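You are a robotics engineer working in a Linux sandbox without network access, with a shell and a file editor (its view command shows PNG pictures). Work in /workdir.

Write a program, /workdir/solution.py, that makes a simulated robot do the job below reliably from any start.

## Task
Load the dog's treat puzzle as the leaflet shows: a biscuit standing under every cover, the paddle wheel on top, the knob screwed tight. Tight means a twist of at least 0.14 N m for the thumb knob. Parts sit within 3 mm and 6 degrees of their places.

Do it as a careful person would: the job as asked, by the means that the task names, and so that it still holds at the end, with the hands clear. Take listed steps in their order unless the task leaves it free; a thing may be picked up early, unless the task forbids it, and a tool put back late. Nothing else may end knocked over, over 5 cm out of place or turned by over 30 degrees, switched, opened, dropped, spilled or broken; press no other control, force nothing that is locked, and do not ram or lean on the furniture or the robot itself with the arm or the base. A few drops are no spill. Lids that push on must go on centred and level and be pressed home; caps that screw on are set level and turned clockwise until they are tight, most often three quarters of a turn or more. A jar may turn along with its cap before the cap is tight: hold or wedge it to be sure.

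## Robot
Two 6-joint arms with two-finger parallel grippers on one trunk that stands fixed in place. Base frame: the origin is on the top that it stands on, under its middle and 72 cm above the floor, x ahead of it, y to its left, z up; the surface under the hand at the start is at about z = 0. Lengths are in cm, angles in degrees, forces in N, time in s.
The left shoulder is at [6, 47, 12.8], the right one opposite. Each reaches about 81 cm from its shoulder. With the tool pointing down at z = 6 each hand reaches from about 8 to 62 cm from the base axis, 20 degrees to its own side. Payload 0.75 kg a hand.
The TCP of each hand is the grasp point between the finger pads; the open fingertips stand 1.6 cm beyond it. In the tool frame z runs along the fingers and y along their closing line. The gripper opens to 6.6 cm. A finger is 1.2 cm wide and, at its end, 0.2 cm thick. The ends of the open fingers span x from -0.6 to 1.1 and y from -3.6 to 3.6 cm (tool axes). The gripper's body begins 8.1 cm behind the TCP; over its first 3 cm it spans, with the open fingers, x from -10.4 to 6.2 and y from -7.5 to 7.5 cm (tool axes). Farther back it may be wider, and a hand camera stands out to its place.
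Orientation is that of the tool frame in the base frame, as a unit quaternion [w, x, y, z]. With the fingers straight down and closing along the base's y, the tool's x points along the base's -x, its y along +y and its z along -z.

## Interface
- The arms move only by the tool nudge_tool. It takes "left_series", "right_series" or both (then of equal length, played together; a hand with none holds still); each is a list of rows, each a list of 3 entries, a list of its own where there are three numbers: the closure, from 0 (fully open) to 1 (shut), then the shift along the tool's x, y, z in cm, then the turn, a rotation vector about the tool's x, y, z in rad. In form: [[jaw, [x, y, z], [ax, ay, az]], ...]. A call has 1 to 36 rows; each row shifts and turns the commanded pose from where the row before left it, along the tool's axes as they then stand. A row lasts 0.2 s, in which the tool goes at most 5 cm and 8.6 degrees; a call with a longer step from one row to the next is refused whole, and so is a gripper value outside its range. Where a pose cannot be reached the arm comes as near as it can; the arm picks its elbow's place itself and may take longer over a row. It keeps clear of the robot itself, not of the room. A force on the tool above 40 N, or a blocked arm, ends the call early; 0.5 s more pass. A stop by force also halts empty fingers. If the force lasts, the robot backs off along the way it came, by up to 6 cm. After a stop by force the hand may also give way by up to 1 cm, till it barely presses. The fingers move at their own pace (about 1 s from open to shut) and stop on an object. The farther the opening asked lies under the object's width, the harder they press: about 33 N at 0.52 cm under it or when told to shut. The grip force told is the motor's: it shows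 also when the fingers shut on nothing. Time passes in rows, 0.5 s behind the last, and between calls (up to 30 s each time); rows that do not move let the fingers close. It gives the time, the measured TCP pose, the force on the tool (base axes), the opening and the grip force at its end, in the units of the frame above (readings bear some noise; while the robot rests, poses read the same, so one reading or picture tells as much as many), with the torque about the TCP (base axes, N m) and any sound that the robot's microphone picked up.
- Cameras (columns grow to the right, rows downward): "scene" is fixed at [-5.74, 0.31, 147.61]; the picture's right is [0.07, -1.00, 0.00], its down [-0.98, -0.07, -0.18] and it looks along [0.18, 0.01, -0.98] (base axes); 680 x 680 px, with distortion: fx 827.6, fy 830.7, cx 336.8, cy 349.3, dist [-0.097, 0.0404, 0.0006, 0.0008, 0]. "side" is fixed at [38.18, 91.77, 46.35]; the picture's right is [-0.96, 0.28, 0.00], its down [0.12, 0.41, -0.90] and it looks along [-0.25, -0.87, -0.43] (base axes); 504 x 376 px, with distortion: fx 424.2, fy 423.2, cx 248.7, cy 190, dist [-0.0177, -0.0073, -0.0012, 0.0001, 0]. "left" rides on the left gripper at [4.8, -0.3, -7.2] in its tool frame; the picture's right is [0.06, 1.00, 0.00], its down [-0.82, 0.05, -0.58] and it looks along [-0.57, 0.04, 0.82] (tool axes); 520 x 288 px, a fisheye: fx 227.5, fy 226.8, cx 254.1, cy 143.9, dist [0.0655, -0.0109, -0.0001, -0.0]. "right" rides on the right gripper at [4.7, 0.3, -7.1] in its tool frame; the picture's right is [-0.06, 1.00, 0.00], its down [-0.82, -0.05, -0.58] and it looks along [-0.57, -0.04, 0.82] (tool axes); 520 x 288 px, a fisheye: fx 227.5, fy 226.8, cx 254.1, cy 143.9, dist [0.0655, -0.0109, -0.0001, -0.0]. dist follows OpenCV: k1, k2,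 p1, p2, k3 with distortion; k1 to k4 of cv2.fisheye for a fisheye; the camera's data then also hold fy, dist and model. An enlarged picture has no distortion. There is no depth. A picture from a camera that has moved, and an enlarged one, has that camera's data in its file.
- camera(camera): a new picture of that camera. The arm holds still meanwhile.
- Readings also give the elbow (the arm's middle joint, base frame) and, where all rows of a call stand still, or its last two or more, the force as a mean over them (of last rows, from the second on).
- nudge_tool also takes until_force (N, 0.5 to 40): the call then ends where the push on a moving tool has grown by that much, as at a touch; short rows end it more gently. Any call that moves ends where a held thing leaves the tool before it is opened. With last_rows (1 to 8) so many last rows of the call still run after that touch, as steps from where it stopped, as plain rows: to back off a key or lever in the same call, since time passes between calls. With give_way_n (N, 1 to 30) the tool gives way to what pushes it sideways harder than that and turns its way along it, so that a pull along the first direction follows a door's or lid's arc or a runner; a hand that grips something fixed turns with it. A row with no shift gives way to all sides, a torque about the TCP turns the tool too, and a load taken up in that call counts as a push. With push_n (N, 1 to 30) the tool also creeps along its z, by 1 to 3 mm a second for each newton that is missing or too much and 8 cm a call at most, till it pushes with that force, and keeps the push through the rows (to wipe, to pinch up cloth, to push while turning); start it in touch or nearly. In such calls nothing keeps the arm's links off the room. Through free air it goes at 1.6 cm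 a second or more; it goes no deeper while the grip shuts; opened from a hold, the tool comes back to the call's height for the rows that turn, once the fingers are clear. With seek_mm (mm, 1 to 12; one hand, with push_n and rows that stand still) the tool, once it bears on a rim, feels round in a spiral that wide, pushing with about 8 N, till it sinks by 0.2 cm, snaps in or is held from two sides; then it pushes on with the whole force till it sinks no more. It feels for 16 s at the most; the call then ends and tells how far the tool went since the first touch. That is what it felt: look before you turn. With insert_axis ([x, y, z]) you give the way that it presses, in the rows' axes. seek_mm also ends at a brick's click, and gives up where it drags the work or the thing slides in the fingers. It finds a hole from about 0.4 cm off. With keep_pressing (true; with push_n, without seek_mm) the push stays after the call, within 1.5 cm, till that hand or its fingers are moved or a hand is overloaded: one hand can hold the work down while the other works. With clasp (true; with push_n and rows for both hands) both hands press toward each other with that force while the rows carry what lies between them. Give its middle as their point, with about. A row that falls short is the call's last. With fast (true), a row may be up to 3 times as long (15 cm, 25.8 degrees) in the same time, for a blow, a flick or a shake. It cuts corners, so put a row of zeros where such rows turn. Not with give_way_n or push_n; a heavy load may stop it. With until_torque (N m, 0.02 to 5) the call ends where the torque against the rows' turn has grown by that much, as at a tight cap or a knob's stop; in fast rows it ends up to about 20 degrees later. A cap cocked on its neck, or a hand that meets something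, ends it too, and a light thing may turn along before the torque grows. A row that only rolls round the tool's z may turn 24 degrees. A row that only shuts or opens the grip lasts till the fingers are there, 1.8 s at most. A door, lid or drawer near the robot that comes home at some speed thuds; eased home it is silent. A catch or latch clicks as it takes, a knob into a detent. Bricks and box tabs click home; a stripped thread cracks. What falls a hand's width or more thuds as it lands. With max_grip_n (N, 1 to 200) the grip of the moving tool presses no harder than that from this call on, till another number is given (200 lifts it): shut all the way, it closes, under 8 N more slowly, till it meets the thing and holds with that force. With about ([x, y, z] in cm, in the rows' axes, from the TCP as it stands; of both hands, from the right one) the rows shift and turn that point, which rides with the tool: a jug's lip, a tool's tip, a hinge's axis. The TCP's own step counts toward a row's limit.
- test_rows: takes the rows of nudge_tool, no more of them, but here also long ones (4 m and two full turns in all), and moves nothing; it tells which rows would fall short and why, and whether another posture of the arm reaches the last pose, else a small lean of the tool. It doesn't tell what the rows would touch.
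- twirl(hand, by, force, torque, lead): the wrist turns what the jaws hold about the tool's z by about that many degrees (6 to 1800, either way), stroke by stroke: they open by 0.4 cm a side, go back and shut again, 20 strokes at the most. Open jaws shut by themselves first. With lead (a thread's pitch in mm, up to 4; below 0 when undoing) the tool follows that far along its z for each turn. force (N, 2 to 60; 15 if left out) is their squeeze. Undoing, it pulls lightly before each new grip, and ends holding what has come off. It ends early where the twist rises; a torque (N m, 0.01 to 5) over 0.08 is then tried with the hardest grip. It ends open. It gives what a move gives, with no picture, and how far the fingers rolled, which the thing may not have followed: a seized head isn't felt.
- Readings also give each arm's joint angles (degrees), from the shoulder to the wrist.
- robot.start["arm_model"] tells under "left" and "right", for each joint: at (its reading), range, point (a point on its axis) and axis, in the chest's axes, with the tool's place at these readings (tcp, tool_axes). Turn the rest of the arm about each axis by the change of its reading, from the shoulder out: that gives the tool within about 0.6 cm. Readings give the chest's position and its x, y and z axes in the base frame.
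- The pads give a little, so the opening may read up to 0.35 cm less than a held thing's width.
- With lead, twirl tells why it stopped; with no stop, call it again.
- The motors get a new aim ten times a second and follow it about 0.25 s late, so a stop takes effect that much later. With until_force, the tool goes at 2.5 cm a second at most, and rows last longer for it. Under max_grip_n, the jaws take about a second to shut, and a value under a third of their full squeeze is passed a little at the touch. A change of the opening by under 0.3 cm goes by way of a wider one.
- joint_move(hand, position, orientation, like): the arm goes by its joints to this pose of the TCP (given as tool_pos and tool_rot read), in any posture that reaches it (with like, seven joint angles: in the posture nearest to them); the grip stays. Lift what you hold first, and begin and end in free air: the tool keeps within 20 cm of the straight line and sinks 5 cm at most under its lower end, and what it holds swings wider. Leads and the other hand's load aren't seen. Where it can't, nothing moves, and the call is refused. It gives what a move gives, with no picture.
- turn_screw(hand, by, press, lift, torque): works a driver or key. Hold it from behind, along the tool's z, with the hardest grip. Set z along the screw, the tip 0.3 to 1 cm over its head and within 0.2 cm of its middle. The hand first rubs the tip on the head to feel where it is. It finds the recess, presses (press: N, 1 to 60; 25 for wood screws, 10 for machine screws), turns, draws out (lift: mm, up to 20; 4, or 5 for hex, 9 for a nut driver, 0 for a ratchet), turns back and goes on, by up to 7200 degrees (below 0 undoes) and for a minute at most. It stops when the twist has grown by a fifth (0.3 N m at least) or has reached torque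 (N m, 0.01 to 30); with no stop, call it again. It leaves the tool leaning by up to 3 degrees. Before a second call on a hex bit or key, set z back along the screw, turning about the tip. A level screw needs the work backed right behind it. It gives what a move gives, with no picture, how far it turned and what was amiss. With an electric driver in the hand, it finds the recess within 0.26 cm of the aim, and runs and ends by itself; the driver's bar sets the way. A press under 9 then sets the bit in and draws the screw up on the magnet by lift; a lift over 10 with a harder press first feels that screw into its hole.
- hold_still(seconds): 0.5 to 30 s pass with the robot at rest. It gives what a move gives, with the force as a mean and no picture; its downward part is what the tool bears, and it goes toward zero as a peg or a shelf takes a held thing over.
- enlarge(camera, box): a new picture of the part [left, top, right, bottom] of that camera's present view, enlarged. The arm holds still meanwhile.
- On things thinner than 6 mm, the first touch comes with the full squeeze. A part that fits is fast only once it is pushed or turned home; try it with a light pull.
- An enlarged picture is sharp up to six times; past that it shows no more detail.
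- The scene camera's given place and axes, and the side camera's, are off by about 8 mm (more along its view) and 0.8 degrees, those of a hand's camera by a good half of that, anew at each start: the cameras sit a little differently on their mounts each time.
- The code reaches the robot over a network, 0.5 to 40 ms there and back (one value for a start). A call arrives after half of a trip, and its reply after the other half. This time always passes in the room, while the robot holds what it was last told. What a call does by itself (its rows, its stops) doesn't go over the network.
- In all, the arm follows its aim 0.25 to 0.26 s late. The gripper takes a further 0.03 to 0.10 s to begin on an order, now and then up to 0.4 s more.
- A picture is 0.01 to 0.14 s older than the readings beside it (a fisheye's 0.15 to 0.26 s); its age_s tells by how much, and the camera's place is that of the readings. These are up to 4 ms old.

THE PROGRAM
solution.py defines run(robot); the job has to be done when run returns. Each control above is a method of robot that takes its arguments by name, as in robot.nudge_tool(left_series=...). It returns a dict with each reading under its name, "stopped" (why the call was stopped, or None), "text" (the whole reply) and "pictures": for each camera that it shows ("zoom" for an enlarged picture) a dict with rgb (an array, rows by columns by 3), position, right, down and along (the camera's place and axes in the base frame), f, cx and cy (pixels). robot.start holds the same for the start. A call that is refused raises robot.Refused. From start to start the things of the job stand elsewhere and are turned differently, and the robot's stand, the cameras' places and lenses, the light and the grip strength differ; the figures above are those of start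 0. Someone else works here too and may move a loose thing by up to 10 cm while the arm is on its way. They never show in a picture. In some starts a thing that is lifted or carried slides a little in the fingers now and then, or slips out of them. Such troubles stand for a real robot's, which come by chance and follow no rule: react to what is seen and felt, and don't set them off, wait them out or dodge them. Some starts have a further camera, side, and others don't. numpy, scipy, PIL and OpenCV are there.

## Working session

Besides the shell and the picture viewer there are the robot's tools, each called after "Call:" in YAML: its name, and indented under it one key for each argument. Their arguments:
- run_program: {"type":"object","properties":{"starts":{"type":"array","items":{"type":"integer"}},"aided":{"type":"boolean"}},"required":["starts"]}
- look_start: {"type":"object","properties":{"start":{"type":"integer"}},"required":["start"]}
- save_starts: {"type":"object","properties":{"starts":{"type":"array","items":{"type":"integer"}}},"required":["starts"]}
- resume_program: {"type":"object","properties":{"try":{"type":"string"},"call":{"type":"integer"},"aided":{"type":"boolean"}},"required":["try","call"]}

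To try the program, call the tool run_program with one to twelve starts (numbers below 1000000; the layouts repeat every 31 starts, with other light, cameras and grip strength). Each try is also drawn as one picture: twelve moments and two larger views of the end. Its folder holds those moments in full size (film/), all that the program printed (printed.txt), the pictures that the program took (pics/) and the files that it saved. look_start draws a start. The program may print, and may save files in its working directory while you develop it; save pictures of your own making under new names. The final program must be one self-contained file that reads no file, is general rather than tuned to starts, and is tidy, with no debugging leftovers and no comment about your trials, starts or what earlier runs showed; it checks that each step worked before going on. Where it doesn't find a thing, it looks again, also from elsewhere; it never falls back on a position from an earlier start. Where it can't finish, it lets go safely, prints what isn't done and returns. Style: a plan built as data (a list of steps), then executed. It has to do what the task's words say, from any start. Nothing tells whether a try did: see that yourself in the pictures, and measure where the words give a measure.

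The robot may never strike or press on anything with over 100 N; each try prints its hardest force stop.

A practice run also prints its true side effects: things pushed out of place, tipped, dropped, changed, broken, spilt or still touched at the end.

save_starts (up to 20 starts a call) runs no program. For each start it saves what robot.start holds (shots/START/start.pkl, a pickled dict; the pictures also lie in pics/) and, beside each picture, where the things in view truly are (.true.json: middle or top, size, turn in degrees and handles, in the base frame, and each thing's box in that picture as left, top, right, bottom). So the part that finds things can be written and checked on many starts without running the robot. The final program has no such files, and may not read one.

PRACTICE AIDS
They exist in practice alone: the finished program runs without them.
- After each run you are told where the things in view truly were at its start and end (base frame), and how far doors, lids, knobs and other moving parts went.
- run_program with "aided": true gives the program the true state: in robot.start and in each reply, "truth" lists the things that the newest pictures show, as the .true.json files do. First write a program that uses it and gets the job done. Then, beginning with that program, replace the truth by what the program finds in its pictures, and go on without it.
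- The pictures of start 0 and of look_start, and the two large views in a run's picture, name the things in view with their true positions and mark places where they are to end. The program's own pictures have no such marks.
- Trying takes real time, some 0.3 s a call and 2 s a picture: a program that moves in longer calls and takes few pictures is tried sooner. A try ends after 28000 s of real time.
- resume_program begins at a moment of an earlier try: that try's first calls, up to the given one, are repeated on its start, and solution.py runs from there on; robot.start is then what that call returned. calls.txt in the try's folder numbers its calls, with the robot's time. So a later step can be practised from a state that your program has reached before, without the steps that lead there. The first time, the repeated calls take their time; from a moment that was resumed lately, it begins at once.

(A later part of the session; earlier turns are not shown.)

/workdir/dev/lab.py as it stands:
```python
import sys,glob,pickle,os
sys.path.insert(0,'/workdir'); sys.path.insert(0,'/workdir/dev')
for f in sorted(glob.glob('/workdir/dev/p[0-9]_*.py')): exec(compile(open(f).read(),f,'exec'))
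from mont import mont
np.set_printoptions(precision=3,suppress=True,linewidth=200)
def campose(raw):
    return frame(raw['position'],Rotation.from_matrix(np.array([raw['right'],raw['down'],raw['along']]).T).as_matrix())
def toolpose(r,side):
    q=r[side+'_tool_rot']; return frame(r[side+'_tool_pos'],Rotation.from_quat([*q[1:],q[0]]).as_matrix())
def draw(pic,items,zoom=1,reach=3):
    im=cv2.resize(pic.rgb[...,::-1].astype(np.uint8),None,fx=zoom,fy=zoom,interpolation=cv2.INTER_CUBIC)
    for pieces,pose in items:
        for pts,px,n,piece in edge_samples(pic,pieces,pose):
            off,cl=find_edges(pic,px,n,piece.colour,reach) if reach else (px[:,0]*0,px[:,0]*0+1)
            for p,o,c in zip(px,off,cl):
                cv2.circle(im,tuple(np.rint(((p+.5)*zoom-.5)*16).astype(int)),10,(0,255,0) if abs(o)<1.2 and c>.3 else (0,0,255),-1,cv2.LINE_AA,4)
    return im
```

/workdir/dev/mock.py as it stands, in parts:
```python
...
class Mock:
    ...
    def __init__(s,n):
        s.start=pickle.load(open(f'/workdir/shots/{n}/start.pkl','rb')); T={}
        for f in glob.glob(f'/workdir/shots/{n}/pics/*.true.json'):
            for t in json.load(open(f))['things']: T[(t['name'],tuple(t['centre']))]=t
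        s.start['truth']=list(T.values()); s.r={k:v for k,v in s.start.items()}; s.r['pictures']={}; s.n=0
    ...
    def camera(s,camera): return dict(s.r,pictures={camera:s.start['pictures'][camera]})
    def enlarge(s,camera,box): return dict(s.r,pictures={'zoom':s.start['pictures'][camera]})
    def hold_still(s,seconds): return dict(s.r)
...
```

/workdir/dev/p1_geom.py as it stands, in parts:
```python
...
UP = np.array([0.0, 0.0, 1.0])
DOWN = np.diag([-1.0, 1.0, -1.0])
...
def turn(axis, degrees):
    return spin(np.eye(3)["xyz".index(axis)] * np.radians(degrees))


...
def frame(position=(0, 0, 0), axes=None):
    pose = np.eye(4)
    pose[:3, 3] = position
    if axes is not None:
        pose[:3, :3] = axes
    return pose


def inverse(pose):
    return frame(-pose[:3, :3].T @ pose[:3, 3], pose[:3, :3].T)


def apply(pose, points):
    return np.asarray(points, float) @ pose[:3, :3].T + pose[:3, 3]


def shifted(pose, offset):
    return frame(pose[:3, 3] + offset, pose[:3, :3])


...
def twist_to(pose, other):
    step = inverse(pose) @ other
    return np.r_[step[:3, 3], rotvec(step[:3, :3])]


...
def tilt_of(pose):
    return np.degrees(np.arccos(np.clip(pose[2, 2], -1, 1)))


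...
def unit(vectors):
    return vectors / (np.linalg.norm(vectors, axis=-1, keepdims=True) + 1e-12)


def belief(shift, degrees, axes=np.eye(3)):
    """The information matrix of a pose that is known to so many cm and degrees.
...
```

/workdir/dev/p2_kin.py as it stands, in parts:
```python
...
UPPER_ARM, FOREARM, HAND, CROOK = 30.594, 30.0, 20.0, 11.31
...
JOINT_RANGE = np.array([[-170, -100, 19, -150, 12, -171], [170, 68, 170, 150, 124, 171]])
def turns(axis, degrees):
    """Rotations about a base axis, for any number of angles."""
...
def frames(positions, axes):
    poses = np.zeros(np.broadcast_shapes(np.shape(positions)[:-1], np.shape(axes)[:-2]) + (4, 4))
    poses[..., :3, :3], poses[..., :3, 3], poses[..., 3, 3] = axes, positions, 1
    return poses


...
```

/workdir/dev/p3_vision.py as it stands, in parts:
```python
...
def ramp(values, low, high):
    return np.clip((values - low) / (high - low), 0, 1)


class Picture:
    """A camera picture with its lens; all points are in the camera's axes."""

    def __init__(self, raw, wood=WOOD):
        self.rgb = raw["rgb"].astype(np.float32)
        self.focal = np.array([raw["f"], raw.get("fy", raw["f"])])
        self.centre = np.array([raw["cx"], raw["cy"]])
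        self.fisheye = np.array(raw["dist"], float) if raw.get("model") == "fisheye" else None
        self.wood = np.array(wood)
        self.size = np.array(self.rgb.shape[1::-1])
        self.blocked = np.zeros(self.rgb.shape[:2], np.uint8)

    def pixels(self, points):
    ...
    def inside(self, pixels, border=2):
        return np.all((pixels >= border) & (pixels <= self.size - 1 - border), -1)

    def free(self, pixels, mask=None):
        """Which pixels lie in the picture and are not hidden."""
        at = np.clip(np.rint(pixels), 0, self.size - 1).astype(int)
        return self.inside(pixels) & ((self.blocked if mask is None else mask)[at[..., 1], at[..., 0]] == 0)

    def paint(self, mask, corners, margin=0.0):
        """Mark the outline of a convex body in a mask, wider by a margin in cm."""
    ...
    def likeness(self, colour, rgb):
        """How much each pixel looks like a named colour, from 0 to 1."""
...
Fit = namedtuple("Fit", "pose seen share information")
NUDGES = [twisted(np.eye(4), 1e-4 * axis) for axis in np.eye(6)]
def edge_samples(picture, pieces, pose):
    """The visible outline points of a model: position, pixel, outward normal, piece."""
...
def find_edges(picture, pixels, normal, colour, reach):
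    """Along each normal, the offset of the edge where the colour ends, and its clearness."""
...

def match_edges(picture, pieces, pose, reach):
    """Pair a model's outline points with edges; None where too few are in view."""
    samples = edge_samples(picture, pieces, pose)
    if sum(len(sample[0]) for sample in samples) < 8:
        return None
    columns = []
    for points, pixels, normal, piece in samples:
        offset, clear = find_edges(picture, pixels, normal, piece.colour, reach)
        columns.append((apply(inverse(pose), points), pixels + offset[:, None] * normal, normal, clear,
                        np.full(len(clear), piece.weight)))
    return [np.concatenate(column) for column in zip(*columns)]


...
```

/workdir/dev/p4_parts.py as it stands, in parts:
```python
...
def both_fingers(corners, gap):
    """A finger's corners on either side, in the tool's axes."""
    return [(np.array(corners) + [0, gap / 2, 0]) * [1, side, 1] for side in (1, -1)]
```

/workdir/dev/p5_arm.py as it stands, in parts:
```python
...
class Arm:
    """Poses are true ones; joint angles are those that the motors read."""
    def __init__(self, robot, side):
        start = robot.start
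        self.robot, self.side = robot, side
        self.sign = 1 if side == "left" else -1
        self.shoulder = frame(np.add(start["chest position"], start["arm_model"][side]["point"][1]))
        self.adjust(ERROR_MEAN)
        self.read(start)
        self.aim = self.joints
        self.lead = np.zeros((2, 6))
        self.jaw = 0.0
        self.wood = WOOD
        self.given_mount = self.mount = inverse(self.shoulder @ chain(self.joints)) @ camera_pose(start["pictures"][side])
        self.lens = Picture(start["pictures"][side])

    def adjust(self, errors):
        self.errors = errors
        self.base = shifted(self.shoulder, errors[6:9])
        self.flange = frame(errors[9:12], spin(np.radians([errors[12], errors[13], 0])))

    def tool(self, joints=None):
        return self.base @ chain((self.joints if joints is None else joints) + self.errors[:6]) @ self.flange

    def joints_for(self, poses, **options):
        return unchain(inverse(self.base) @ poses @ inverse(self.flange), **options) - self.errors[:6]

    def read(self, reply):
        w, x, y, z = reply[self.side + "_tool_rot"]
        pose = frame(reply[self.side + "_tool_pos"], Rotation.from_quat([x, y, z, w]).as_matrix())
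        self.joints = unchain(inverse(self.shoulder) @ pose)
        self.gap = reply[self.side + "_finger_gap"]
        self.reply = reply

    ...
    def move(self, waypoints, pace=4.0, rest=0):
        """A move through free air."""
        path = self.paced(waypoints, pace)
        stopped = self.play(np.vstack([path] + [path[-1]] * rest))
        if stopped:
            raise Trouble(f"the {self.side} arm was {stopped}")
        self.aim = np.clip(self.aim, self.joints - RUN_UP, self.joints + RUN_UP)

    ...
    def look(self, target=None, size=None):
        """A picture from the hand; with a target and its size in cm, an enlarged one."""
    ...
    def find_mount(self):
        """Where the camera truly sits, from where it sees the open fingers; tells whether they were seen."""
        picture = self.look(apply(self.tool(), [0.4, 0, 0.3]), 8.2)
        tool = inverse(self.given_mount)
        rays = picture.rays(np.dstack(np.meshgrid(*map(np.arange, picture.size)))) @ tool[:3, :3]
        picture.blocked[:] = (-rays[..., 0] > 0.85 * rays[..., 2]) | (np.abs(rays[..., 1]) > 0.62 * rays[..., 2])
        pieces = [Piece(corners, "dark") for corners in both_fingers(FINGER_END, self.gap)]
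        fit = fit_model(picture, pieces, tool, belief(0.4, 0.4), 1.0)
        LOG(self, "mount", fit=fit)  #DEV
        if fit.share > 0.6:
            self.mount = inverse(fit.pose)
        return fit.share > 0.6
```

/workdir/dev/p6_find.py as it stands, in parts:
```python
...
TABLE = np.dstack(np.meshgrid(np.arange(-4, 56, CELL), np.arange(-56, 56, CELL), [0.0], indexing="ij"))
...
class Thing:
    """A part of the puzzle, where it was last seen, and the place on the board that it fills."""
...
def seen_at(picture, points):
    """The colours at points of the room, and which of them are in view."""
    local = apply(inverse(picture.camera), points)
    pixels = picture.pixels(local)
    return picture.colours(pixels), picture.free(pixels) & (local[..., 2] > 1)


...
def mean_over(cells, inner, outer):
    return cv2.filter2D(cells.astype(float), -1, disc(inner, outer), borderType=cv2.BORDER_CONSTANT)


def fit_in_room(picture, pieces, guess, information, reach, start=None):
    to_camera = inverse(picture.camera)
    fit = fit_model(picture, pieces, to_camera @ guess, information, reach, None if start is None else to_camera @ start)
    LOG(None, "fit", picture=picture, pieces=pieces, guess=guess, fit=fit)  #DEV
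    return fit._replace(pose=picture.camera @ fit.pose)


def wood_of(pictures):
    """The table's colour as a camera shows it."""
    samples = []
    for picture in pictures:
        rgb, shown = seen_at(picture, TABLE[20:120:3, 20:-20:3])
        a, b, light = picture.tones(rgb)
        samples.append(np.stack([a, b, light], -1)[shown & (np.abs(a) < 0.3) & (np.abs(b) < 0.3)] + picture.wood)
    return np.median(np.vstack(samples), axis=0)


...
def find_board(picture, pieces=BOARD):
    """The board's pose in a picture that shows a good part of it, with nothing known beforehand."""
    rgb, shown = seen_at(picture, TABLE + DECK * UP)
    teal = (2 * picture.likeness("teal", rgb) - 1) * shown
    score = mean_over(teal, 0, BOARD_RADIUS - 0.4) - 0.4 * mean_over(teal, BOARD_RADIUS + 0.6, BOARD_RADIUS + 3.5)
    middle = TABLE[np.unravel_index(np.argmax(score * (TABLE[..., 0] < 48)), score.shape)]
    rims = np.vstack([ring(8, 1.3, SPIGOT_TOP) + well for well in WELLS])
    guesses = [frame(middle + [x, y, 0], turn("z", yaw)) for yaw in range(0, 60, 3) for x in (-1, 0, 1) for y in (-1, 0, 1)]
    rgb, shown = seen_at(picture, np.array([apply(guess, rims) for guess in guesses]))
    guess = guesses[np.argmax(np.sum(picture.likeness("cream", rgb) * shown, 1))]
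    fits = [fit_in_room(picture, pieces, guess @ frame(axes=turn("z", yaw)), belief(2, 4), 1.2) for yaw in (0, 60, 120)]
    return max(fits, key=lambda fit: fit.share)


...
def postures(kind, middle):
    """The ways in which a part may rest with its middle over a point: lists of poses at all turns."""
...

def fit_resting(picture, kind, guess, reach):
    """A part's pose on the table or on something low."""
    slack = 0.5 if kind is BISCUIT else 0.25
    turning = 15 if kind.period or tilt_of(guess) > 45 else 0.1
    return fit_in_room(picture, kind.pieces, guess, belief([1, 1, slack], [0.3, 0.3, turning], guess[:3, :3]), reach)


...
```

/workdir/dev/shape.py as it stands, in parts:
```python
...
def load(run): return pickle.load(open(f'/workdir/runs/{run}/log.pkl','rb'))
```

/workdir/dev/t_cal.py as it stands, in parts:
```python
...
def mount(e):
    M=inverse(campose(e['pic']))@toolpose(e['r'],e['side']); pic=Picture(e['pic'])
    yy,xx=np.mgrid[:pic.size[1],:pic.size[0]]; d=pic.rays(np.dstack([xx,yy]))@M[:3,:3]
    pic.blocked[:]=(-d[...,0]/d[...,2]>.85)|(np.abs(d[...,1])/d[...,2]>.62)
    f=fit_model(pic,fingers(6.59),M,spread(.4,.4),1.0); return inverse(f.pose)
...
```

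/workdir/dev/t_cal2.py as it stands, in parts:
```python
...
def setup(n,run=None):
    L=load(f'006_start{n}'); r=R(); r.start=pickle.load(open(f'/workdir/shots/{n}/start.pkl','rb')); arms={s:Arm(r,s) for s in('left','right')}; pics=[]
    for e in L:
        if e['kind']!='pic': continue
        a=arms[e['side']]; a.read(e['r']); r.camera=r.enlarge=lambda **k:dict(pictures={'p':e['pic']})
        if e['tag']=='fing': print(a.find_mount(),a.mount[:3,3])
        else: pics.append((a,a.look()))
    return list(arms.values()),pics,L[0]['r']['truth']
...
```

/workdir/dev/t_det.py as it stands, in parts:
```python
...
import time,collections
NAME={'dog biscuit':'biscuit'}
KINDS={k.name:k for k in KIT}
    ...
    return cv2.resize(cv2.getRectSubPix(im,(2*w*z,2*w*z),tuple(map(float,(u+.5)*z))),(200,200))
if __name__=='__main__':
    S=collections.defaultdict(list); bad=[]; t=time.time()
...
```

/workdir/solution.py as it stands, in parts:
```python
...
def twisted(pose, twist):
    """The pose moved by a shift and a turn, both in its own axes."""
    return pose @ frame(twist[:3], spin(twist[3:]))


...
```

View /workdir/m.png

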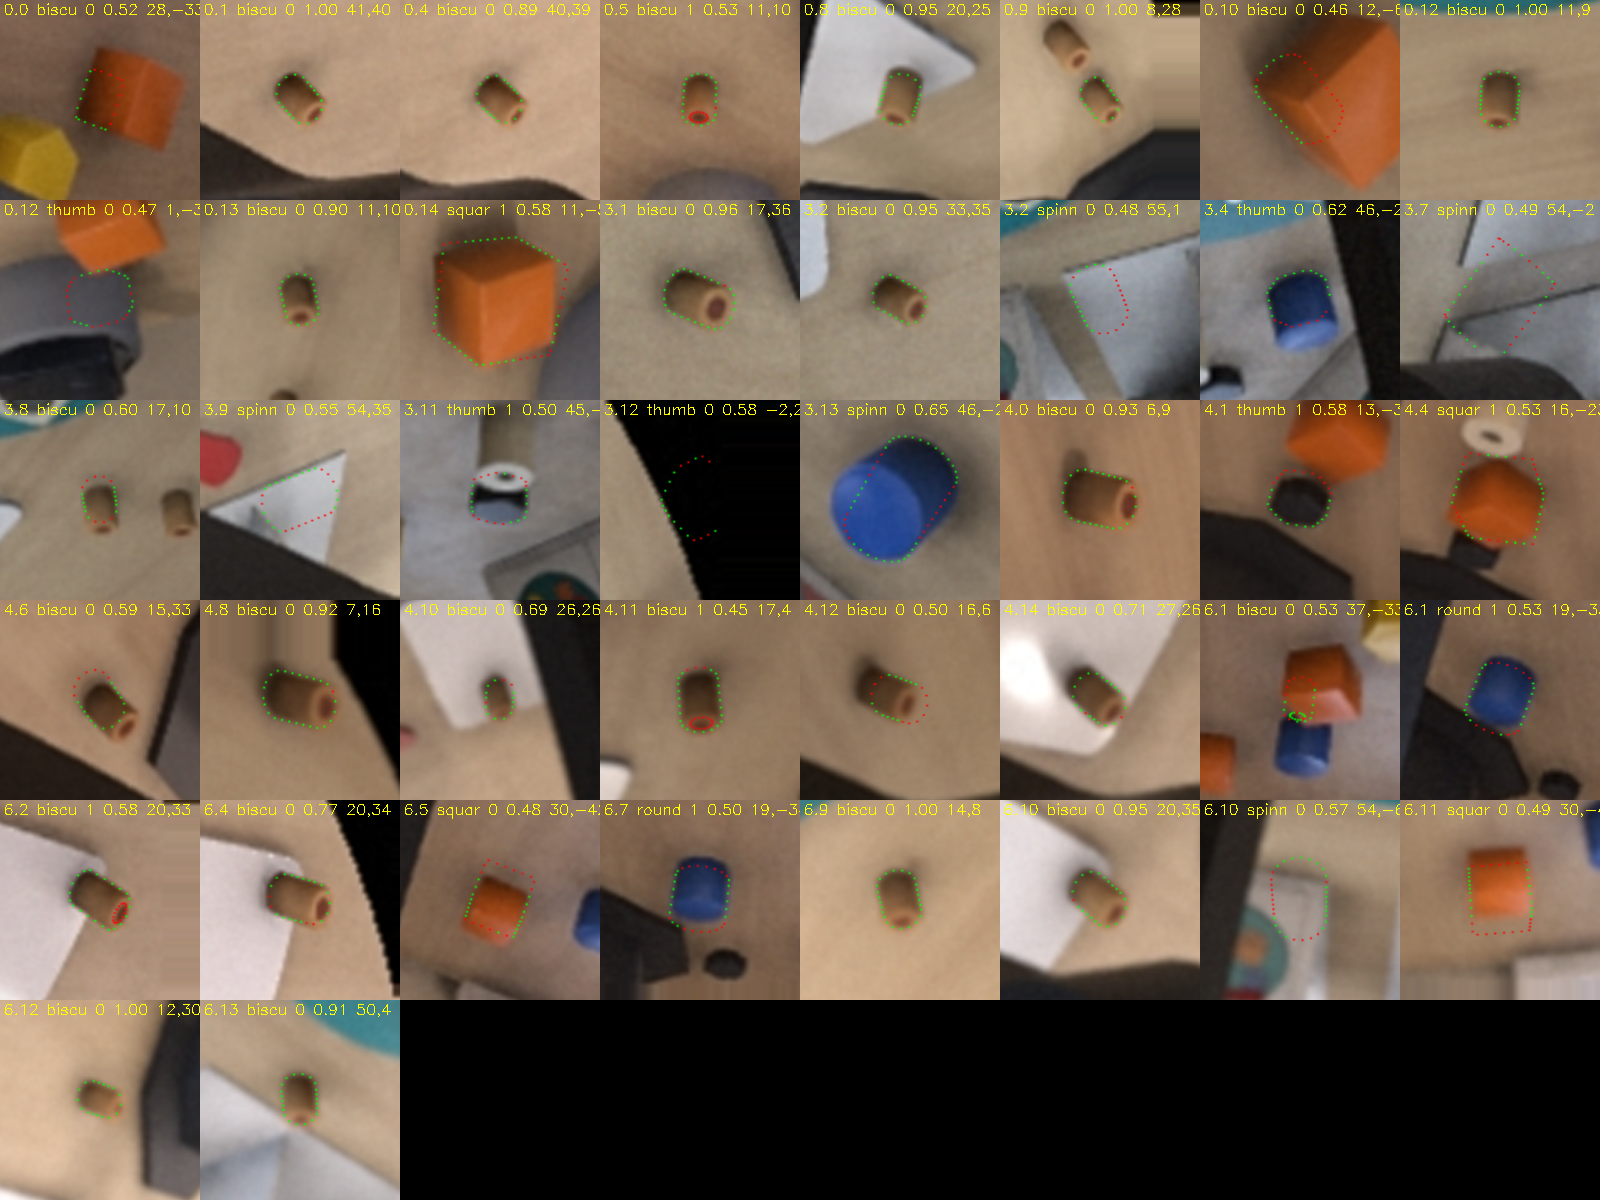

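```bash
cd /workdir; cat > dev/p7_plan.py <<'E'

# ---------------------------------------------------------------- choosing grips and ways

PAD = np.array([0.4, 0.0, 1.0])
TRAVEL_HEIGHT = 14.5
CLEARANCE = 0.7
# The hand keeps before the leaflets, which lean back, and off the wall on the right.
FRONT, FRONT_SLOPE, RIGHT_WALL = 47.0, 0.3, -57.5
# Upright cylinders (x, y, radius, height): the robot's own trunk and the feet of its arms.
ROBOT_BODY = [(0, 0, 5.5, 5), (-1, 0, 3.5, 80), (6, 47, 9, 9), (6, -47, 9, 9), (6, 47, 6, 18), (6, -47, 6, 18)]
GRIPPER_BODY = np.array([(x, y, z) for x in (-2.5, 0, 2.5) for y in np.linspace(-7.5, 7.5, 7) for z in (-7.5, -11)]
                        + [(x, y, z) for x, z in ((-5, -8.1), (-7.7, -8.1), (-10.4, -8.1), (-10.4, -11), (4.5, -7.3), (6.5, -6), (7.8, -8))
                           for y in (-2.4, 0, 2.4)])
FINGER_POINTS = np.array([(x, y, z) for z, low, high, thick in ((1.5, -0.15, 0.95, 0.15), (0.3, -0.5, 1.15, 0.6), (-1, -0.9, 1.4, 1.2),
                                                                (-2.3, -1.3, 1.6, 1.8), (-3.7, -2, 2.1, 3.4), (-5.5, -2, 2.1, 3.6))
                          for x in (low, high) for y in (0.1, thick)])
TILTS = (0, 8, -8, 16, -16, 24, -24, 32, -32, 40, -40, 45, -45, 50, -50, 58, -58)
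Move = namedtuple("Move", "cost arm thing grip pick target")


def grip_of(kind, tilt):
    """A part's pose in the tool's axes, with the tool leaning by tilt about the fingers' closing line."""
    axes = (turn("y", -tilt) @ DOWN).T
    return frame(PAD * [kind is not KNOB, 1, 1] - axes[:, 2] * kind.pinch, axes)


def tool_poses(kind, pose, grip):
    """Every pose of the tool at which it holds a part so, the part being at this pose."""
    first, step = {90: (0, 90), 60: (30, 60), 120: (0, 60), 0: (0, 15)}[kind.period]
    return pose @ frames(np.zeros(3), turns("z", np.arange(first, 360, step))) @ inverse(grip)


def outline_cylinders(thing):
    """Upright cylinders (x, y, radius, height) that cover a part."""
    kind, pose = thing.kind, thing.pose
    if kind is WHEEL:
        blades = apply(pose, [turn("z", angle) @ [reach, 0, 0.4] for angle in (0, 120, 240) for reach in (3.2, 5, 6.7, 8.3)])
        return [(*pose[:2, 3], kind.radius, pose[2, 3] + kind.height)] + [(x, y, 1.2, z) for x, y, z in blades]
    if tilt_of(pose) > 45:
        return [(x, y, kind.radius, z + kind.radius) for x, y, z in apply(pose, [UP * 0.25 * kind.height, UP * 0.75 * kind.height])]
    return [(*pose[:2, 3], kind.radius, pose[2, 3] + kind.height)]


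def beyond(values, limit, scale):
    return (np.maximum(values - limit, 0) / scale) ** 2


def posture_cost(arm, joints):
    """How ill the arm's postures suit: near a joint's end, stretched out, or with the elbow at the wall."""
    waist, shoulder, elbow, roll, pitch, _ = np.moveaxis(joints, -1, 0)
    waist, shoulder = np.radians(waist), np.radians(shoulder)
    corner = arm.shoulder[1, 3] + np.sin(waist) * (32.5 * np.sin(shoulder) - 2 * np.cos(shoulder)) - 3.5 * np.abs(np.cos(waist))
    cost = (beyond(-elbow, -45, 20) + beyond(-pitch, -35, 15) + beyond(np.abs(roll), 30, 40) + beyond(pitch, 112, 12)
            + beyond(-corner, -RIGHT_WALL - 4, 1.0))
    return np.where(np.all((joints > JOINT_RANGE[0]) & (joints < JOINT_RANGE[1]), -1), cost, np.inf)


def crowding(poses, gap, cylinders):
    """How close the gripper comes to the table, the room and the things that stand about."""
    shape = np.vstack(both_fingers(FINGER_POINTS, gap) + [GRIPPER_BODY])
    margin = np.where(shape[:, 2] > -3, 0.4, 1.3)
    x, y, z = np.moveaxis(poses[:, :3, :3] @ shape.T + poses[:, :3, 3:], 1, 0)
    front = np.maximum(FRONT, poses[:, 0, 3:] + 2.5)
    cost = (2 * beyond(0.75 * margin - z, 0, 0.6 * margin).max(1) + beyond(x - FRONT_SLOPE * z, front - 2, 1.5).max(1)
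            + beyond(-y, -RIGHT_WALL - 2.5, 1.0).max(1))
    for cx, cy, radius, height in cylinders:
        near = np.hypot(poses[:, 0, 3] - cx, poses[:, 1, 3] - cy) < radius + 16
        clearance = np.maximum(np.hypot(x[near] - cx, y[near] - cy) - radius, z[near] - height)
        cost[near] += 2 * beyond(margin - clearance, 0, margin).max(1)
    return cost


def pose_cost(arm, poses, gap, cylinders):
    """The cost of working at each of these tool poses, coming down on it from above."""
    higher = poses.copy()
    higher[:, 2, 3] += 3.5
    joints = arm.joints_for(poses)
    cost = np.maximum(posture_cost(arm, joints), posture_cost(arm, arm.joints_for(higher))) + (joints[:, 5] / 300) ** 2
    cost[(np.abs(poses[:, 2, 1]) > 0.12) | (poses[:, 2, 2] > -0.45)] = np.inf
    possible = cost < 50
    cost[possible] += crowding(poses[possible], gap, cylinders)
    # The camera should look down on the work.
    steepness = -(poses[:, :3, :3] @ arm.mount[:3, 2])[:, 2]
    return cost + beyond(-steepness, -0.75, 0.7)


def best_pose(arm, kind, pose, grip, cylinders):
    poses = tool_poses(kind, pose, grip)
    cost = pose_cost(arm, poses, kind.width + 2 * CLEARANCE, cylinders)
    return cost.min(), poses[np.argmin(cost)]


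def grip_costs(arms, kind, pose, cylinders):
    """The least cost, for each arm and tilt, of holding a part that is at this pose."""
    poses = np.array([tool_poses(kind, pose, grip_of(kind, tilt)) for tilt in TILTS])
    return np.array([pose_cost(arm, poses.reshape(-1, 4, 4), kind.width + 2 * CLEARANCE, cylinders).reshape(len(TILTS), -1).min(1)
                     for arm in arms]) + 0.5 * (np.array(TILTS) / 40) ** 2


def overhead(arm, pose, height=TRAVEL_HEIGHT):
    """Joint angles for the tool over a pose at some height, or as near to that as the arm and the wall allow."""
    raised = shifted(pose, UP * max(0, height - pose[2, 3]))
    outward = unit((raised[:3, 3] - HAND * raised[:3, 2] - arm.shoulder[:3, 3]) * [1, 1, 0])
    steps = np.arange(0, 14, 0.5)
    joints = arm.joints_for(np.array([shifted(raised, step * outward) for step in steps]), reach=59.8)
    joints = np.clip(joints, JOINT_RANGE[0] + 0.1, JOINT_RANGE[1] - 0.1)
    return joints[np.argmin(posture_cost(arm, joints) + 0.4 * steps)]
E
cat > dev/t_plan.py <<'E'
from shape import *
import json,time
KINDS={k.name:k for k in KIT}; KINDS['dog biscuit']=BISCUIT
class R: pass
def truth(n):
    T={}
    for f in glob.glob(f'/workdir/shots/{n}/pics/*.true.json'):
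        for t in json.load(open(f))['things']: T[(t['name'],tuple(t['centre']))]=t
    return list(T.values())
def thing_of(t):
    k=KINDS[t['name']]; c=np.array(t['centre'])
    if t['tilt']>45: P=frame([*c[:2],0],turn('z',t['yaw']))@frame([-k.height/2,0,k.width/2],LYING)
    elif k is WHEEL: P=frame([*c[:2],0],turn('z',t['yaw']+90))
    else: P=frame([*c[:2],t['foot_top_z'][0]],turn('z',t['yaw']))
    return Thing(k,P)
def world(n):
    r=R(); r.start=pickle.load(open(f'/workdir/shots/{n}/start.pkl','rb')); arms=[Arm(r,s) for s in('left','right')]
    T=truth(n); b=[t for t in T if 'board' in t['name']][0]; B=frame([*b['centre'][:2],0],turn('z',b['yaw']))
    return arms,B,[thing_of(t) for t in T if t['name'] in KINDS]
if __name__=='__main__':
  t0=time.time()
  for n in range(20):
    arms,B,things=world(n); base=ROBOT_BODY+[(*B[:2,3],12.5,1.8),(*B[:2,3],1.2,8.4)]+[(*apply(B,w)[:2],1.9,3) for w in WELLS]; out=[]
    order=[BISCUIT,*COVERS.values(),HUB,WHEEL,KNOB]; stage=lambda k:0 if k is BISCUIT else 1 if 'cover' in k.name else 2+[HUB.name,WHEEL.name,KNOB.name].index(k.name)
    for th in things:
        k=th.kind; cyl=base+[c for o in things if o is not th and stage(o.kind)>=stage(k) for c in outline_cylinders(o)]
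        pc=grip_costs(arms,k,th.pose,cyl)
        if k is BISCUIT: T=[B@frame(w+DECK*UP) for w in WELLS]
        elif 'cover' in k.name: T=[B@frame(w+DECK*UP) for w,s in zip(WELLS,WELL_SIDES) if COVERS[s] is k]
        else: T=[B@frame(UP*{HUB.name:1.8,WHEEL.name:5.7,KNOB.name:7.3}[k.name])]
        res=[]
        for t in T:
            c=pc+grip_costs(arms,k,t,[q for q in base if np.hypot(*(q[:2]-t[:2,3]))>1 or q[2]>5])
            if k is KNOB: c[:,1:]=np.inf
            i=np.unravel_index(c.argmin(),c.shape); res.append('%.1f%s%d'%(c.min(),'LR'[i[0]],TILTS[i[1]]))
        v=[float(r.replace('L',' ').replace('R',' ').split()[0]) for r in res]
        if min(v)>2 or (max(v)>4 and k is not BISCUIT) or tilt_of(th.pose)>45: out.append(f"   {k.name[:6]} {th.pose[:2,3].round(0)} {'lying' if tilt_of(th.pose)>45 else ''} pick {pc.min():.1f} {' '.join(res)}")
    print(n,len(things),B[:2,3]); print('\n'.join(out))
  print(time.time()-t0)
E
cd dev; export OMP_NUM_THREADS=1 OPENBLAS_NUM_THREADS=1; timeout 550 python3 t_plan.py
```

```text
0 15 [29.5  2.4]
   biscui [22. 39.] lying pick 1.2 3.6L50 3.7L50 4.7L50 4.2L50 3.5L50 3.7L50
   thumb  [ 44. -32.]  pick 1.2 6.3R0
1 15 [33.3 -2.9]

2 15 [27.   2.3]
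   biscui [16. 16.] lying pick 1.3 3.1L-40 3.2L-40 3.2L-40 2.8L-50 2.8L-50 2.9L-50
3 15 [33.2 -4.3]
   thumb  [ 44. -35.]  pick 0.8 8.5R0
4 15 [35.4 -5.2]
   thumb  [ 13. -33.]  pick 0.3 117.7R0
5 15 [33.6 -3.4]
   biscui [17. 22.] lying pick 1.0 2.6R-50 3.4R-45 3.7R-40 2.7R-50 2.5R-50 2.4R-50
   biscui [27. 11.] lying pick 4.8 7.2L-50 9.8L-45 8.2L-50 7.0L-50 6.7L-50 6.8L-50
6 15 [32.  -2.7]
   biscui [26. 15.] lying pick 1.4 3.4L-40 3.5L-40 3.6L-40 3.3L-50 3.0L-50 3.3L-50
   thumb  [ 20. -48.]  pick 0.3 4.1R0
7 15 [31.  -2.5]
   biscui [33. 23.] lying pick 2.3 5.2L-50 6.4L-50 5.7L-50 5.1L-50 4.9L-50 5.1L-50
8 15 [30.   1.1]
   biscui [18. 29.] lying pick 1.0 2.7L-40 2.7L-40 2.8L-40 2.5L-40 2.5L-40 2.6L-40
9 15 [31.3 -3. ]

10 15 [23.5 -1.7]

11 15 [32.  -2.7]
   thumb  [ 45. -26.]  pick 1.7 8.4R0
12 15 [33.9 -3. ]

13 15 [35.6 -1.7]

14 15 [33.6 -7. ]
   thumb  [ 15. -25.]  pick 0.1 9.3R0
15 15 [26.1 -6.4]
   biscui [17. 28.] lying pick 1.7 2.8L-40 2.8L-40 2.8L-40 2.7L-40 2.7L-40 2.8L-40
   thumb  [ 13. -31.]  pick 0.2 94.1R0
16 15 [31.7 -4.3]
   biscui [14. 17.] lying pick 1.2 4.2R50 5.1R50 4.7L50 3.9L50 4.0L50 4.1L50
   thumb  [ 14. -33.]  pick 0.3 107.7R0
17 15 [27.1 -4. ]
   biscui [27. 10.] lying pick 1.3 3.0L-40 3.0L-45 3.0L-40 2.7L-45 2.7L-45 2.9L-45
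18 15 [32.  -2.7]

19 15 [32.  -2.7]
   biscui [29. 14.] lying pick 1.4 3.5L-40 3.6L-40 3.7L-40 3.3L-50 3.0L-50 3.3L-50
23.76715874671936
```

```bash
cd /workdir/dev; cat > t_design.py <<'E'
from t_plan import *
rng=np.random.default_rng(1)
arms,B,things=world(0); a=arms[1]
pic=Picture(a.robot.start['pictures']['right'])
for c in both_fingers(FINGER,6.6)+both_fingers(FINGER_ROOT,6.6): pic.paint(pic.blocked,apply(inverse(a.mount),c),.15)
cells=TABLE[::6,::6].reshape(-1,3); cells=cells[(cells[:,0]>1)&(cells[:,0]<51)&(cells[:,1]<10)&(cells[:,1]>-52)&(np.hypot(*(cells[:,:2]-[6,-47]).T)>14)&(np.hypot(*cells[:,:2].T)>7)]+UP
boards=[frame([x,y,0]) for x,y in((24,-2),(35,-6),(30,2),(30,7),(35,5))]
def P(c): return frame([c[0],-c[1],c[2]],turn('z',-c[3])@turn('y',-c[4])@turn('x',-c[5])@DOWN)
def jac(q,f):
    out=[]
    for e in np.eye(14):
        a.adjust(ERROR_MEAN+ERROR_SPREAD*e*1e-3); x=f(a.tool(q)); a.adjust(ERROR_MEAN); out.append(twist_to(f(a.tool(q)),x)/1e-3)
    return np.array(out).T
C=[]
while len(C)<450:
    c=(rng.integers(12,41),rng.integers(0,48),rng.integers(17,29),10*rng.integers(-17,18),rng.choice([-25,-15,0,0,15,25]),rng.choice([0,0,0,-15,15]))
    T=P(c); q=a.joints_for(T)
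    if posture_cost(a,q)>.8 or crowding(T[None],6.6,[(-1,0,8,80)]+ROBOT_BODY)[0]>.1: continue
    cam=T@a.mount; l=apply(inverse(cam),cells); u=pic.pixels(l); v=cam[:3,3]-cells; d=np.linalg.norm(v,axis=1)
    cov=pic.free(u)*pic.inside(u,14)*ramp(v[:,2]/d,.55,.8)*ramp(-d,-50,-33)
    I=[]
    for b in boards:
        pose=inverse(cam)@b; S=edge_samples(pic,BOARD,pose); n=sum(len(s[0]) for s in S); ns=sum(s[3].colour=='cream' and len(s[0])>12 for s in S)
        if ns<5 or np.linalg.norm(pose[:3,3])>45: I.append(np.zeros((17,17))); continue
        pts=apply(inverse(pose),np.vstack([s[0] for s in S])); nn=np.vstack([s[2] for s in S]); f=lambda p:(pic.pixels(apply(p,pts))*nn).sum(1)
        J=np.array([(f(pose@N)-f(pose))/1e-4 for N in NUDGES]).T; W=np.linalg.inv(2*np.linalg.inv(J.T@J*.5+belief(2,4))+np.linalg.inv(belief(.04,.1)))
        A=np.c_[np.eye(6)[:,[0,1,5]],jac(q,lambda T:inverse(T@a.mount)@b)]; I.append(A.T@W@A)
    C.append((c,q,cov,np.array(I)))
ops=[]
for x,y,yaw,t in [(33,3,-60,0),(25,-5,-60,0),(38,8,-50,10),(15,25,-70,-15),(42,35,-20,0),(25,45,0,0),(12,8,-80,0),(30,0,90,-20),(33,3,30,0),(40,25,-120,0)]:
    T=P((x,y,4,yaw,t,0)); J=jac(a.joints_for(T),lambda T:T); J=np.kron(np.eye(2),T[:3,:3])@J; ops.append(J[[2,3,4]]*np.array([[1/.1],[57.3/.3],[57.3/.3]]))
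ops=np.vstack(ops); prior=np.diag([1/.3**2,1/.3**2,1/.01**2]+[1]*14)
def score(S,show=False):
    cov=sum(C[i][2] for i in S); I=sum(C[i][3] for i in S)+prior; V=np.linalg.inv(I)[:,3:,3:]; e=np.einsum('ij,bjk,ik->bi',ops,V,ops)
    if show: print('cov',np.percentile(cov,[0,5,25,50]),'err',np.sqrt(e.reshape(len(boards),-1,3).mean(1))*[.1,.3,.3])
    return 12*np.mean(np.exp(-1.3*cov))+e.mean()+sum((C[i][1][5]/400)**2 for i in S)*.5
for N in (7,8,9):
    best=None
    for rep in range(4):
        S=list(rng.choice(len(C),N))
        for it in range(3):
            for k in range(N): S[k]=min(range(len(C)),key=lambda i:score(S[:k]+[i]+S[k+1:]))
        if best is None or score(S)<score(best): best=list(S)
    print(N,score(best,True))
    for i in sorted(best,key=lambda i:C[i][1][5]): print('  ',tuple(int(v) for v in C[i][0]),C[i][1].round(0),[int(I.any()) for I in C[i][3]])
E
export OMP_NUM_THREADS=1 OPENBLAS_NUM_THREADS=1; time timeout 550 python3 t_design.py
```

```text
cov [0.517 0.971 1.843 2.316] err [[0.076 0.174 0.169]
 [0.09  0.2   0.201]
 [0.071 0.15  0.147]
 [0.089 0.166 0.16 ]
 [0.093 0.163 0.167]]
7 1.4313256507329633
   (38, 13, 25, -120, -15, 15) [ 55.  16.  67. -20.  90. -68.] [0, 1, 1, 1, 1]
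   (17, 6, 22, -120, 0, 0) [ 75.  13.  74.   0.  93. -45.] [1, 0, 1, 1, 1]
   (28, 23, 25, -90, -15, 0) [ 53.   1.  85.  -9. 106. -39.] [1, 1, 1, 0, 0]
   (33, 32, 22, -60, -25, 15) [ 43.   1.  95. -22. 103. -22.] [0, 0, 0, 0, 0]
   (28, 35, 22, 10, -25, 15) [ 27.  -2.  98.   2. 113.  34.] [0, 0, 0, 0, 0]
   (26, 2, 21, 0, -25, -15) [55. 27. 60. 29. 95. 60.] [1, 1, 1, 1, 1]
   (17, 1, 23, -10, -25, 0) [ 68.  35.  40.  24. 117.  66.] [1, 1, 1, 1, 1]
cov [0.745 1.386 2.    2.683] err [[0.062 0.146 0.14 ]
 [0.07  0.172 0.175]
 [0.077 0.162 0.155]
 [0.084 0.167 0.155]
 [0.09  0.168 0.163]]
8 1.0880245141384135
   (30, 20, 18, -100, 0, 0) [ 48.   1.  97.   0.  82. -52.] [1, 1, 1, 1, 1]
   (17, 6, 22, -120, 0, 0) [ 75.  13.  74.   0.  93. -45.] [1, 0, 1, 1, 1]
   (33, 32, 22, -60, -25, 15) [ 43.   1.  95. -22. 103. -22.] [0, 0, 0, 0, 0]
   (23, 36, 18, -50, -25, -15) [ 28. -10. 115.   5. 104. -19.] [0, 0, 0, 0, 0]
   (36, 10, 18, -50, -15, 0) [ 51.  38.  42.   0. 115.   1.] [1, 1, 0, 0, 0]
   (28, 35, 22, 10, -25, 15) [ 27.  -2.  98.   2. 113.  34.] [0, 0, 0, 0, 0]
   (26, 2, 21, 0, -25, -15) [55. 27. 60. 29. 95. 60.] [1, 1, 1, 1, 1]
   (17, 1, 23, -10, -25, 0) [ 68.  35.  40.  24. 117.  66.] [1, 1, 1, 1, 1]
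cov [0.866 1.538 2.291 3.   ] err [[0.051 0.13  0.121]
 [0.07  0.172 0.175]
 [0.063 0.137 0.128]
 [0.067 0.138 0.129]
 [0.071 0.137 0.131]]
9 0.8417442640904077
   (30, 20, 18, -100, 0, 0) [ 48.   1.  97.   0.  82. -52.] [1, 1, 1, 1, 1]
   (17, 6, 22, -120, 0, 0) [ 75.  13.  74.   0.  93. -45.] [1, 0, 1, 1, 1]
   (33, 32, 22, -60, -25, 15) [ 43.   1.  95. -22. 103. -22.] [0, 0, 0, 0, 0]
   (36, 10, 18, -50, -15, 0) [ 51.  38.  42.   0. 115.   1.] [1, 1, 0, 0, 0]
   (28, 35, 22, 10, -25, 15) [ 27.  -2.  98.   2. 113.  34.] [0, 0, 0, 0, 0]
   (26, 2, 21, 0, -25, -15) [55. 27. 60. 29. 95. 60.] [1, 1, 1, 1, 1]
   (17, 1, 23, -10, -25, 0) [ 68.  35.  40.  24. 117.  66.] [1, 1, 1, 1, 1]
   (30, 35, 23, 60, -25, 0) [  9. -14. 107.  23.  95.  70.] [0, 0, 0, 0, 0]
   (19, 14, 23, 50, -25, 0) [ 55.  -7. 100.  24.  81. 102.] [1, 0, 1, 1, 1]
real	0m57.272s
user	0m57.061s
sys	0m0.148s
```

```bash
cd /workdir; python3 - <<'E'
s=open('dev/p3_vision.py').read()
old=s[s.index('def match_edges'):]
new='''class Matches:
    """A model's outline points, paired with edges that lie within so many pixels in one picture."""

    def __init__(self, picture, pieces, pose, width):
        self.picture, self.width = picture, width
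        local = inverse(picture.camera) @ pose
        columns = [(np.zeros((0, 3)), np.zeros((0, 2)), np.zeros((0, 2)), [], [])]
        for points, pixels, normal, piece in edge_samples(picture, pieces, local):
            offset, clear = find_edges(picture, pixels, normal, piece.colour, width)
            columns.append((apply(inverse(local), points), pixels + offset[:, None] * normal, normal, clear,
                            np.full(len(clear), piece.weight)))
        self.points, self.found, self.normal, self.clear, self.trust = map(np.concatenate, zip(*columns))

    def misfit(self, pose):
        """How far each point lies from its edge, in widths."""
        pixels = self.picture.pixels(apply(inverse(self.picture.camera) @ pose, self.points))
        return np.sum((pixels - self.found) * self.normal, 1) / self.width


def fit_model(pictures, pieces, guess, prior, reach):
    """A model's pose from its edges, which are sought within reach cm of a guess with this information matrix."""
    pose = guess
    for progress in np.linspace(0, 1, 5):
        views = []
        for picture in pictures:
            fine = 2.0 if picture.fisheye is not None else 3.0
            coarse = max(reach * picture.focal[0] / np.linalg.norm(picture.camera[:3, 3] - guess[:3, 3]), fine + 1)
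            views.append(Matches(picture, pieces, pose, coarse * (fine / coarse) ** progress))
        clear, trust = np.concatenate([view.clear for view in views]), np.concatenate([view.trust for view in views])
        if len(clear) < 8:
            return Fit(guess, 0, 0.0, prior)

        def misfit(candidate):
            return np.concatenate([view.misfit(candidate) for view in views])

        error = misfit(pose)
        jacobian = np.array([(misfit(pose @ nudge) - error) / 1e-4 for nudge in NUDGES]).T
        for shrink in (0.7, 0.4, 0.25):
            weight = trust * clear / (1 + (error / shrink) ** 2) ** 2 / 0.6 ** 2
            information = jacobian.T @ (jacobian * weight[:, None]) + prior
            pose = twisted(pose, np.linalg.solve(information, prior @ twist_to(pose, guess) - jacobian.T @ (weight * error)))
            error = misfit(pose)
    good = (np.abs(error) < 0.5) & (clear > 0.3)
    fit = Fit(pose, int(good.sum()), float(np.average(good, weights=trust)), information)
    LOG(None, "fit", pictures=pictures, pieces=pieces, guess=guess, prior=prior, reach=reach, fit=fit)  #DEV
    return fit
'''
s=s.replace(old,new)
s=s.replace('''    """A camera picture with its lens; all points are in the camera's axes."""''','''    """A camera picture with its lens and the camera's pose; points are in the camera's axes."""''')
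s=s.replace('''        self.wood = np.array(wood)
''','''        self.wood = np.array(wood)
        self.camera = np.eye(4)
''')
open('dev/p3_vision.py','w').write(s)
s=open('dev/p5_arm.py').read()
s=s.replace('''        tool = inverse(self.given_mount)
        rays = picture.rays(np.dstack(np.meshgrid(*map(np.arange, picture.size)))) @ tool[:3, :3]
''','''        picture.camera = self.given_mount
        rays = picture.rays(np.dstack(np.meshgrid(*map(np.arange, picture.size)))) @ self.given_mount[:3, :3].T
''').replace("fit = fit_model(picture, pieces, tool, belief(0.4, 0.4), 1.0)\n        LOG(self, \"mount\", fit=fit)  #DEV","fit = fit_model([picture], pieces, np.eye(4), belief(0.4, 0.4), 1.0)").replace("self.mount = inverse(fit.pose)","self.mount = inverse(fit.pose) @ self.given_mount")
open('dev/p5_arm.py','w').write(s)
s=open('dev/p6_find.py').read()
s=s.replace(s[s.index('def fit_in_room'):s.index('def wood_of')],'')
s=s.replace('''    middle = TABLE[np.unravel_index(np.argmax(score * (TABLE[..., 0] < 48)), score.shape)]
''','''    score *= TABLE[..., 0] < 48
    if score.max() < 0.45:
        return Fit(np.eye(4), 0, 0.0, None)
    middle = TABLE[np.unravel_index(np.argmax(score), score.shape)]
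''').replace("fit_in_room(picture, pieces, guess @","fit_model([picture], pieces, guess @")
old=s[s.index('def fit_resting'):]
new='''def fit_resting(pictures, kind, guess, reach):
    """A part's pose on the table or on something low."""
    slack = 0.5 if kind is BISCUIT else 0.25
    turning = 15 if kind.period or tilt_of(guess) > 45 else 0.1
    return fit_model(pictures, kind.pieces, guess, belief([1, 1, slack], [0.3, 0.3, turning], guess[:3, :3]), reach)


def sightings(pictures, kind, allowed):
    """Fits of a kind of part wherever the pictures show a patch of its colour in the allowed cells, the best first."""
    level = {HUB.name: HUB.height, WHEEL.name: 0.6}.get(kind.name, kind.height / 2)
    radius = kind.width / 2 + (kind is WHEEL)
    scores, weights = [], []
    for picture in pictures:
        rgb, shown = seen_at(picture, TABLE + level * UP)
        like = picture.likeness(kind.colour, rgb) * shown
        scores.append(mean_over(like, 0, radius) - mean_over(like, radius + 1, radius + 2))
        steepness = unit(picture.camera[:3, 3] - TABLE - level * UP)[..., 2]
        weights.append(ramp(steepness, 0.4, 0.9) ** 2 * (mean_over(shown, 0, radius + 0.4) > 0.9))
    weights = np.array(weights)
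    score = allowed * np.sum(scores * weights, 0) / (weights.sum(0) + 0.2)
    inner = np.vstack([0.9 * piece.corners[::3] + 0.1 * piece.corners.mean(0) for piece in kind.pieces])
    fits = []
    for _ in range(sum(other is kind for other in KIT) + 4):
        cell = np.unravel_index(np.argmax(score), score.shape)
        if score[cell] < 0.18:
            break
        order = np.argsort(-weights[:, cell[0], cell[1]])
        views = [pictures[i] for i in order[:3] if weights[i][cell] > 0.15 * weights[order[0]][cell]]
        tries = []
        for poses in postures(kind, TABLE[cell]):
            points = np.array([apply(pose, inner) for pose in poses])
            fill = 0
            for view in views:
                rgb, shown = seen_at(view, points)
                fill += np.sum(view.likeness(kind.colour, rgb) * shown, 1)
            tries.append(fit_resting(views, kind, poses[np.argmax(fill)], 0.8))
        fits.append((max(tries, key=lambda fit: fit.share), score[cell]))
        score *= np.linalg.norm(TABLE - TABLE[cell], axis=-1) > 1.8 * radius
    return fits
'''
s=s.replace(old,new)
open('dev/p6_find.py','w').write(s)
E
cat > dev/p0_dev.py <<'E'
import pickle, signal, time  #DEV
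RECORD = []  #DEV
def LOG(arm, tag, **data):  #DEV
    if tag == "fit":  #DEV
        if not getattr(LOG, "fits", False): return  #DEV
        data["pictures"] = [getattr(p, "index", None) for p in data["pictures"]]  #DEV
    if tag == "look":  #DEV
        p = data["picture"]; p.index = len(RECORD); raw = dict(data.pop("raw")); raw["rgb"] = cv2.imencode(".png", raw["rgb"])[1]  #DEV
        data = dict(raw=raw, truth=data["truth"], camera=p.camera, pjoints=p.joints, wood=p.wood, mount=arm.mount, errors=arm.errors)  #DEV
    if "pieces" in data: data["pieces"] = [tuple(q) for q in data["pieces"]]  #DEV
    if "fit" in data: data["fit"] = tuple(data["fit"])  #DEV
    if arm is not None: data.update(side=arm.side, joints=arm.joints, tool=arm.tool(), gap=arm.gap, reply={k: v for k, v in arm.reply.items() if k != "pictures"})  #DEV
    RECORD.append(dict(tag=tag, **data))  #DEV
def SAVE():  #DEV
    pickle.dump(RECORD, open("log.pkl", "wb"))  #DEV
E
cat > /tmp/exp.py <<'E'

SURVEY = np.array([(27, -2, 98, 2, 113, 34), (9, -14, 107, 23, 95, 70), (55, -7, 100, 24, 81, 102), (55, 27, 60, 29, 95, 60),
                   (68, 35, 40, 24, 117, 66), (51, 38, 42, 0, 115, 1), (75, 13, 74, 0, 93, -45), (48, 1, 97, 0, 82, -52),
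                   (43, 1, 95, -22, 103, -22)])
PARKED = np.array([14, -13, 98, 0, 95, 14])
def mir(a,q): return q*[-a.sign,1,1,-a.sign,1,-a.sign]
def run(robot):
    signal.alarm(900)
    try:
        arms=[Arm(robot,s) for s in('left','right')]; RECORD.append(dict(tag='start',truth=robot.start.get('truth')))
        for a in arms: a.move([mir(a,PARKED)],rest=1)
        for a in arms:
            print(a.find_mount(),a.mount[:3,3].round(2))
            for q in SURVEY: a.move([mir(a,q)],rest=2); a.look()
            a.move([mir(a,PARKED)])
    finally: SAVE()
E
cat dev/p[0-7]_*.py /tmp/exp.py > solution.py
python3 - <<'E'
s=open('/workdir/dev/mock.py').read()
s=s.replace("return dict(s.r,pictures={'zoom':s.start['pictures'][camera]})","assert 0<=box[0]<box[2]<=520 and 0<=box[1]<box[3]<=288,box; print(box); return dict(s.r,pictures={'zoom':s.start['pictures'][camera]})")
open('/workdir/dev/mock.py','w').write(s)
E
export OMP_NUM_THREADS=1 OPENBLAS_NUM_THREADS=1; timeout 100 python3 dev/mock.py 0 3 10
```

```text
[146, 16, 360, 230]
True [ 4.84 -0.14 -6.89]
[143, 18, 359, 234]
True [ 4.76  0.79 -7.33]
MOCK DONE 0 22
[147, 15, 361, 229]
True [ 4.79 -0.31 -7.76]
[142, 17, 358, 233]
True [ 5.28  0.34 -7.04]
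MOCK DONE 3 22
[148, 19, 360, 231]
True [ 4.58 -0.23 -7.2 ]
[146, 20, 362, 236]
True [ 4.15  0.22 -6.47]
MOCK DONE 10 22
```

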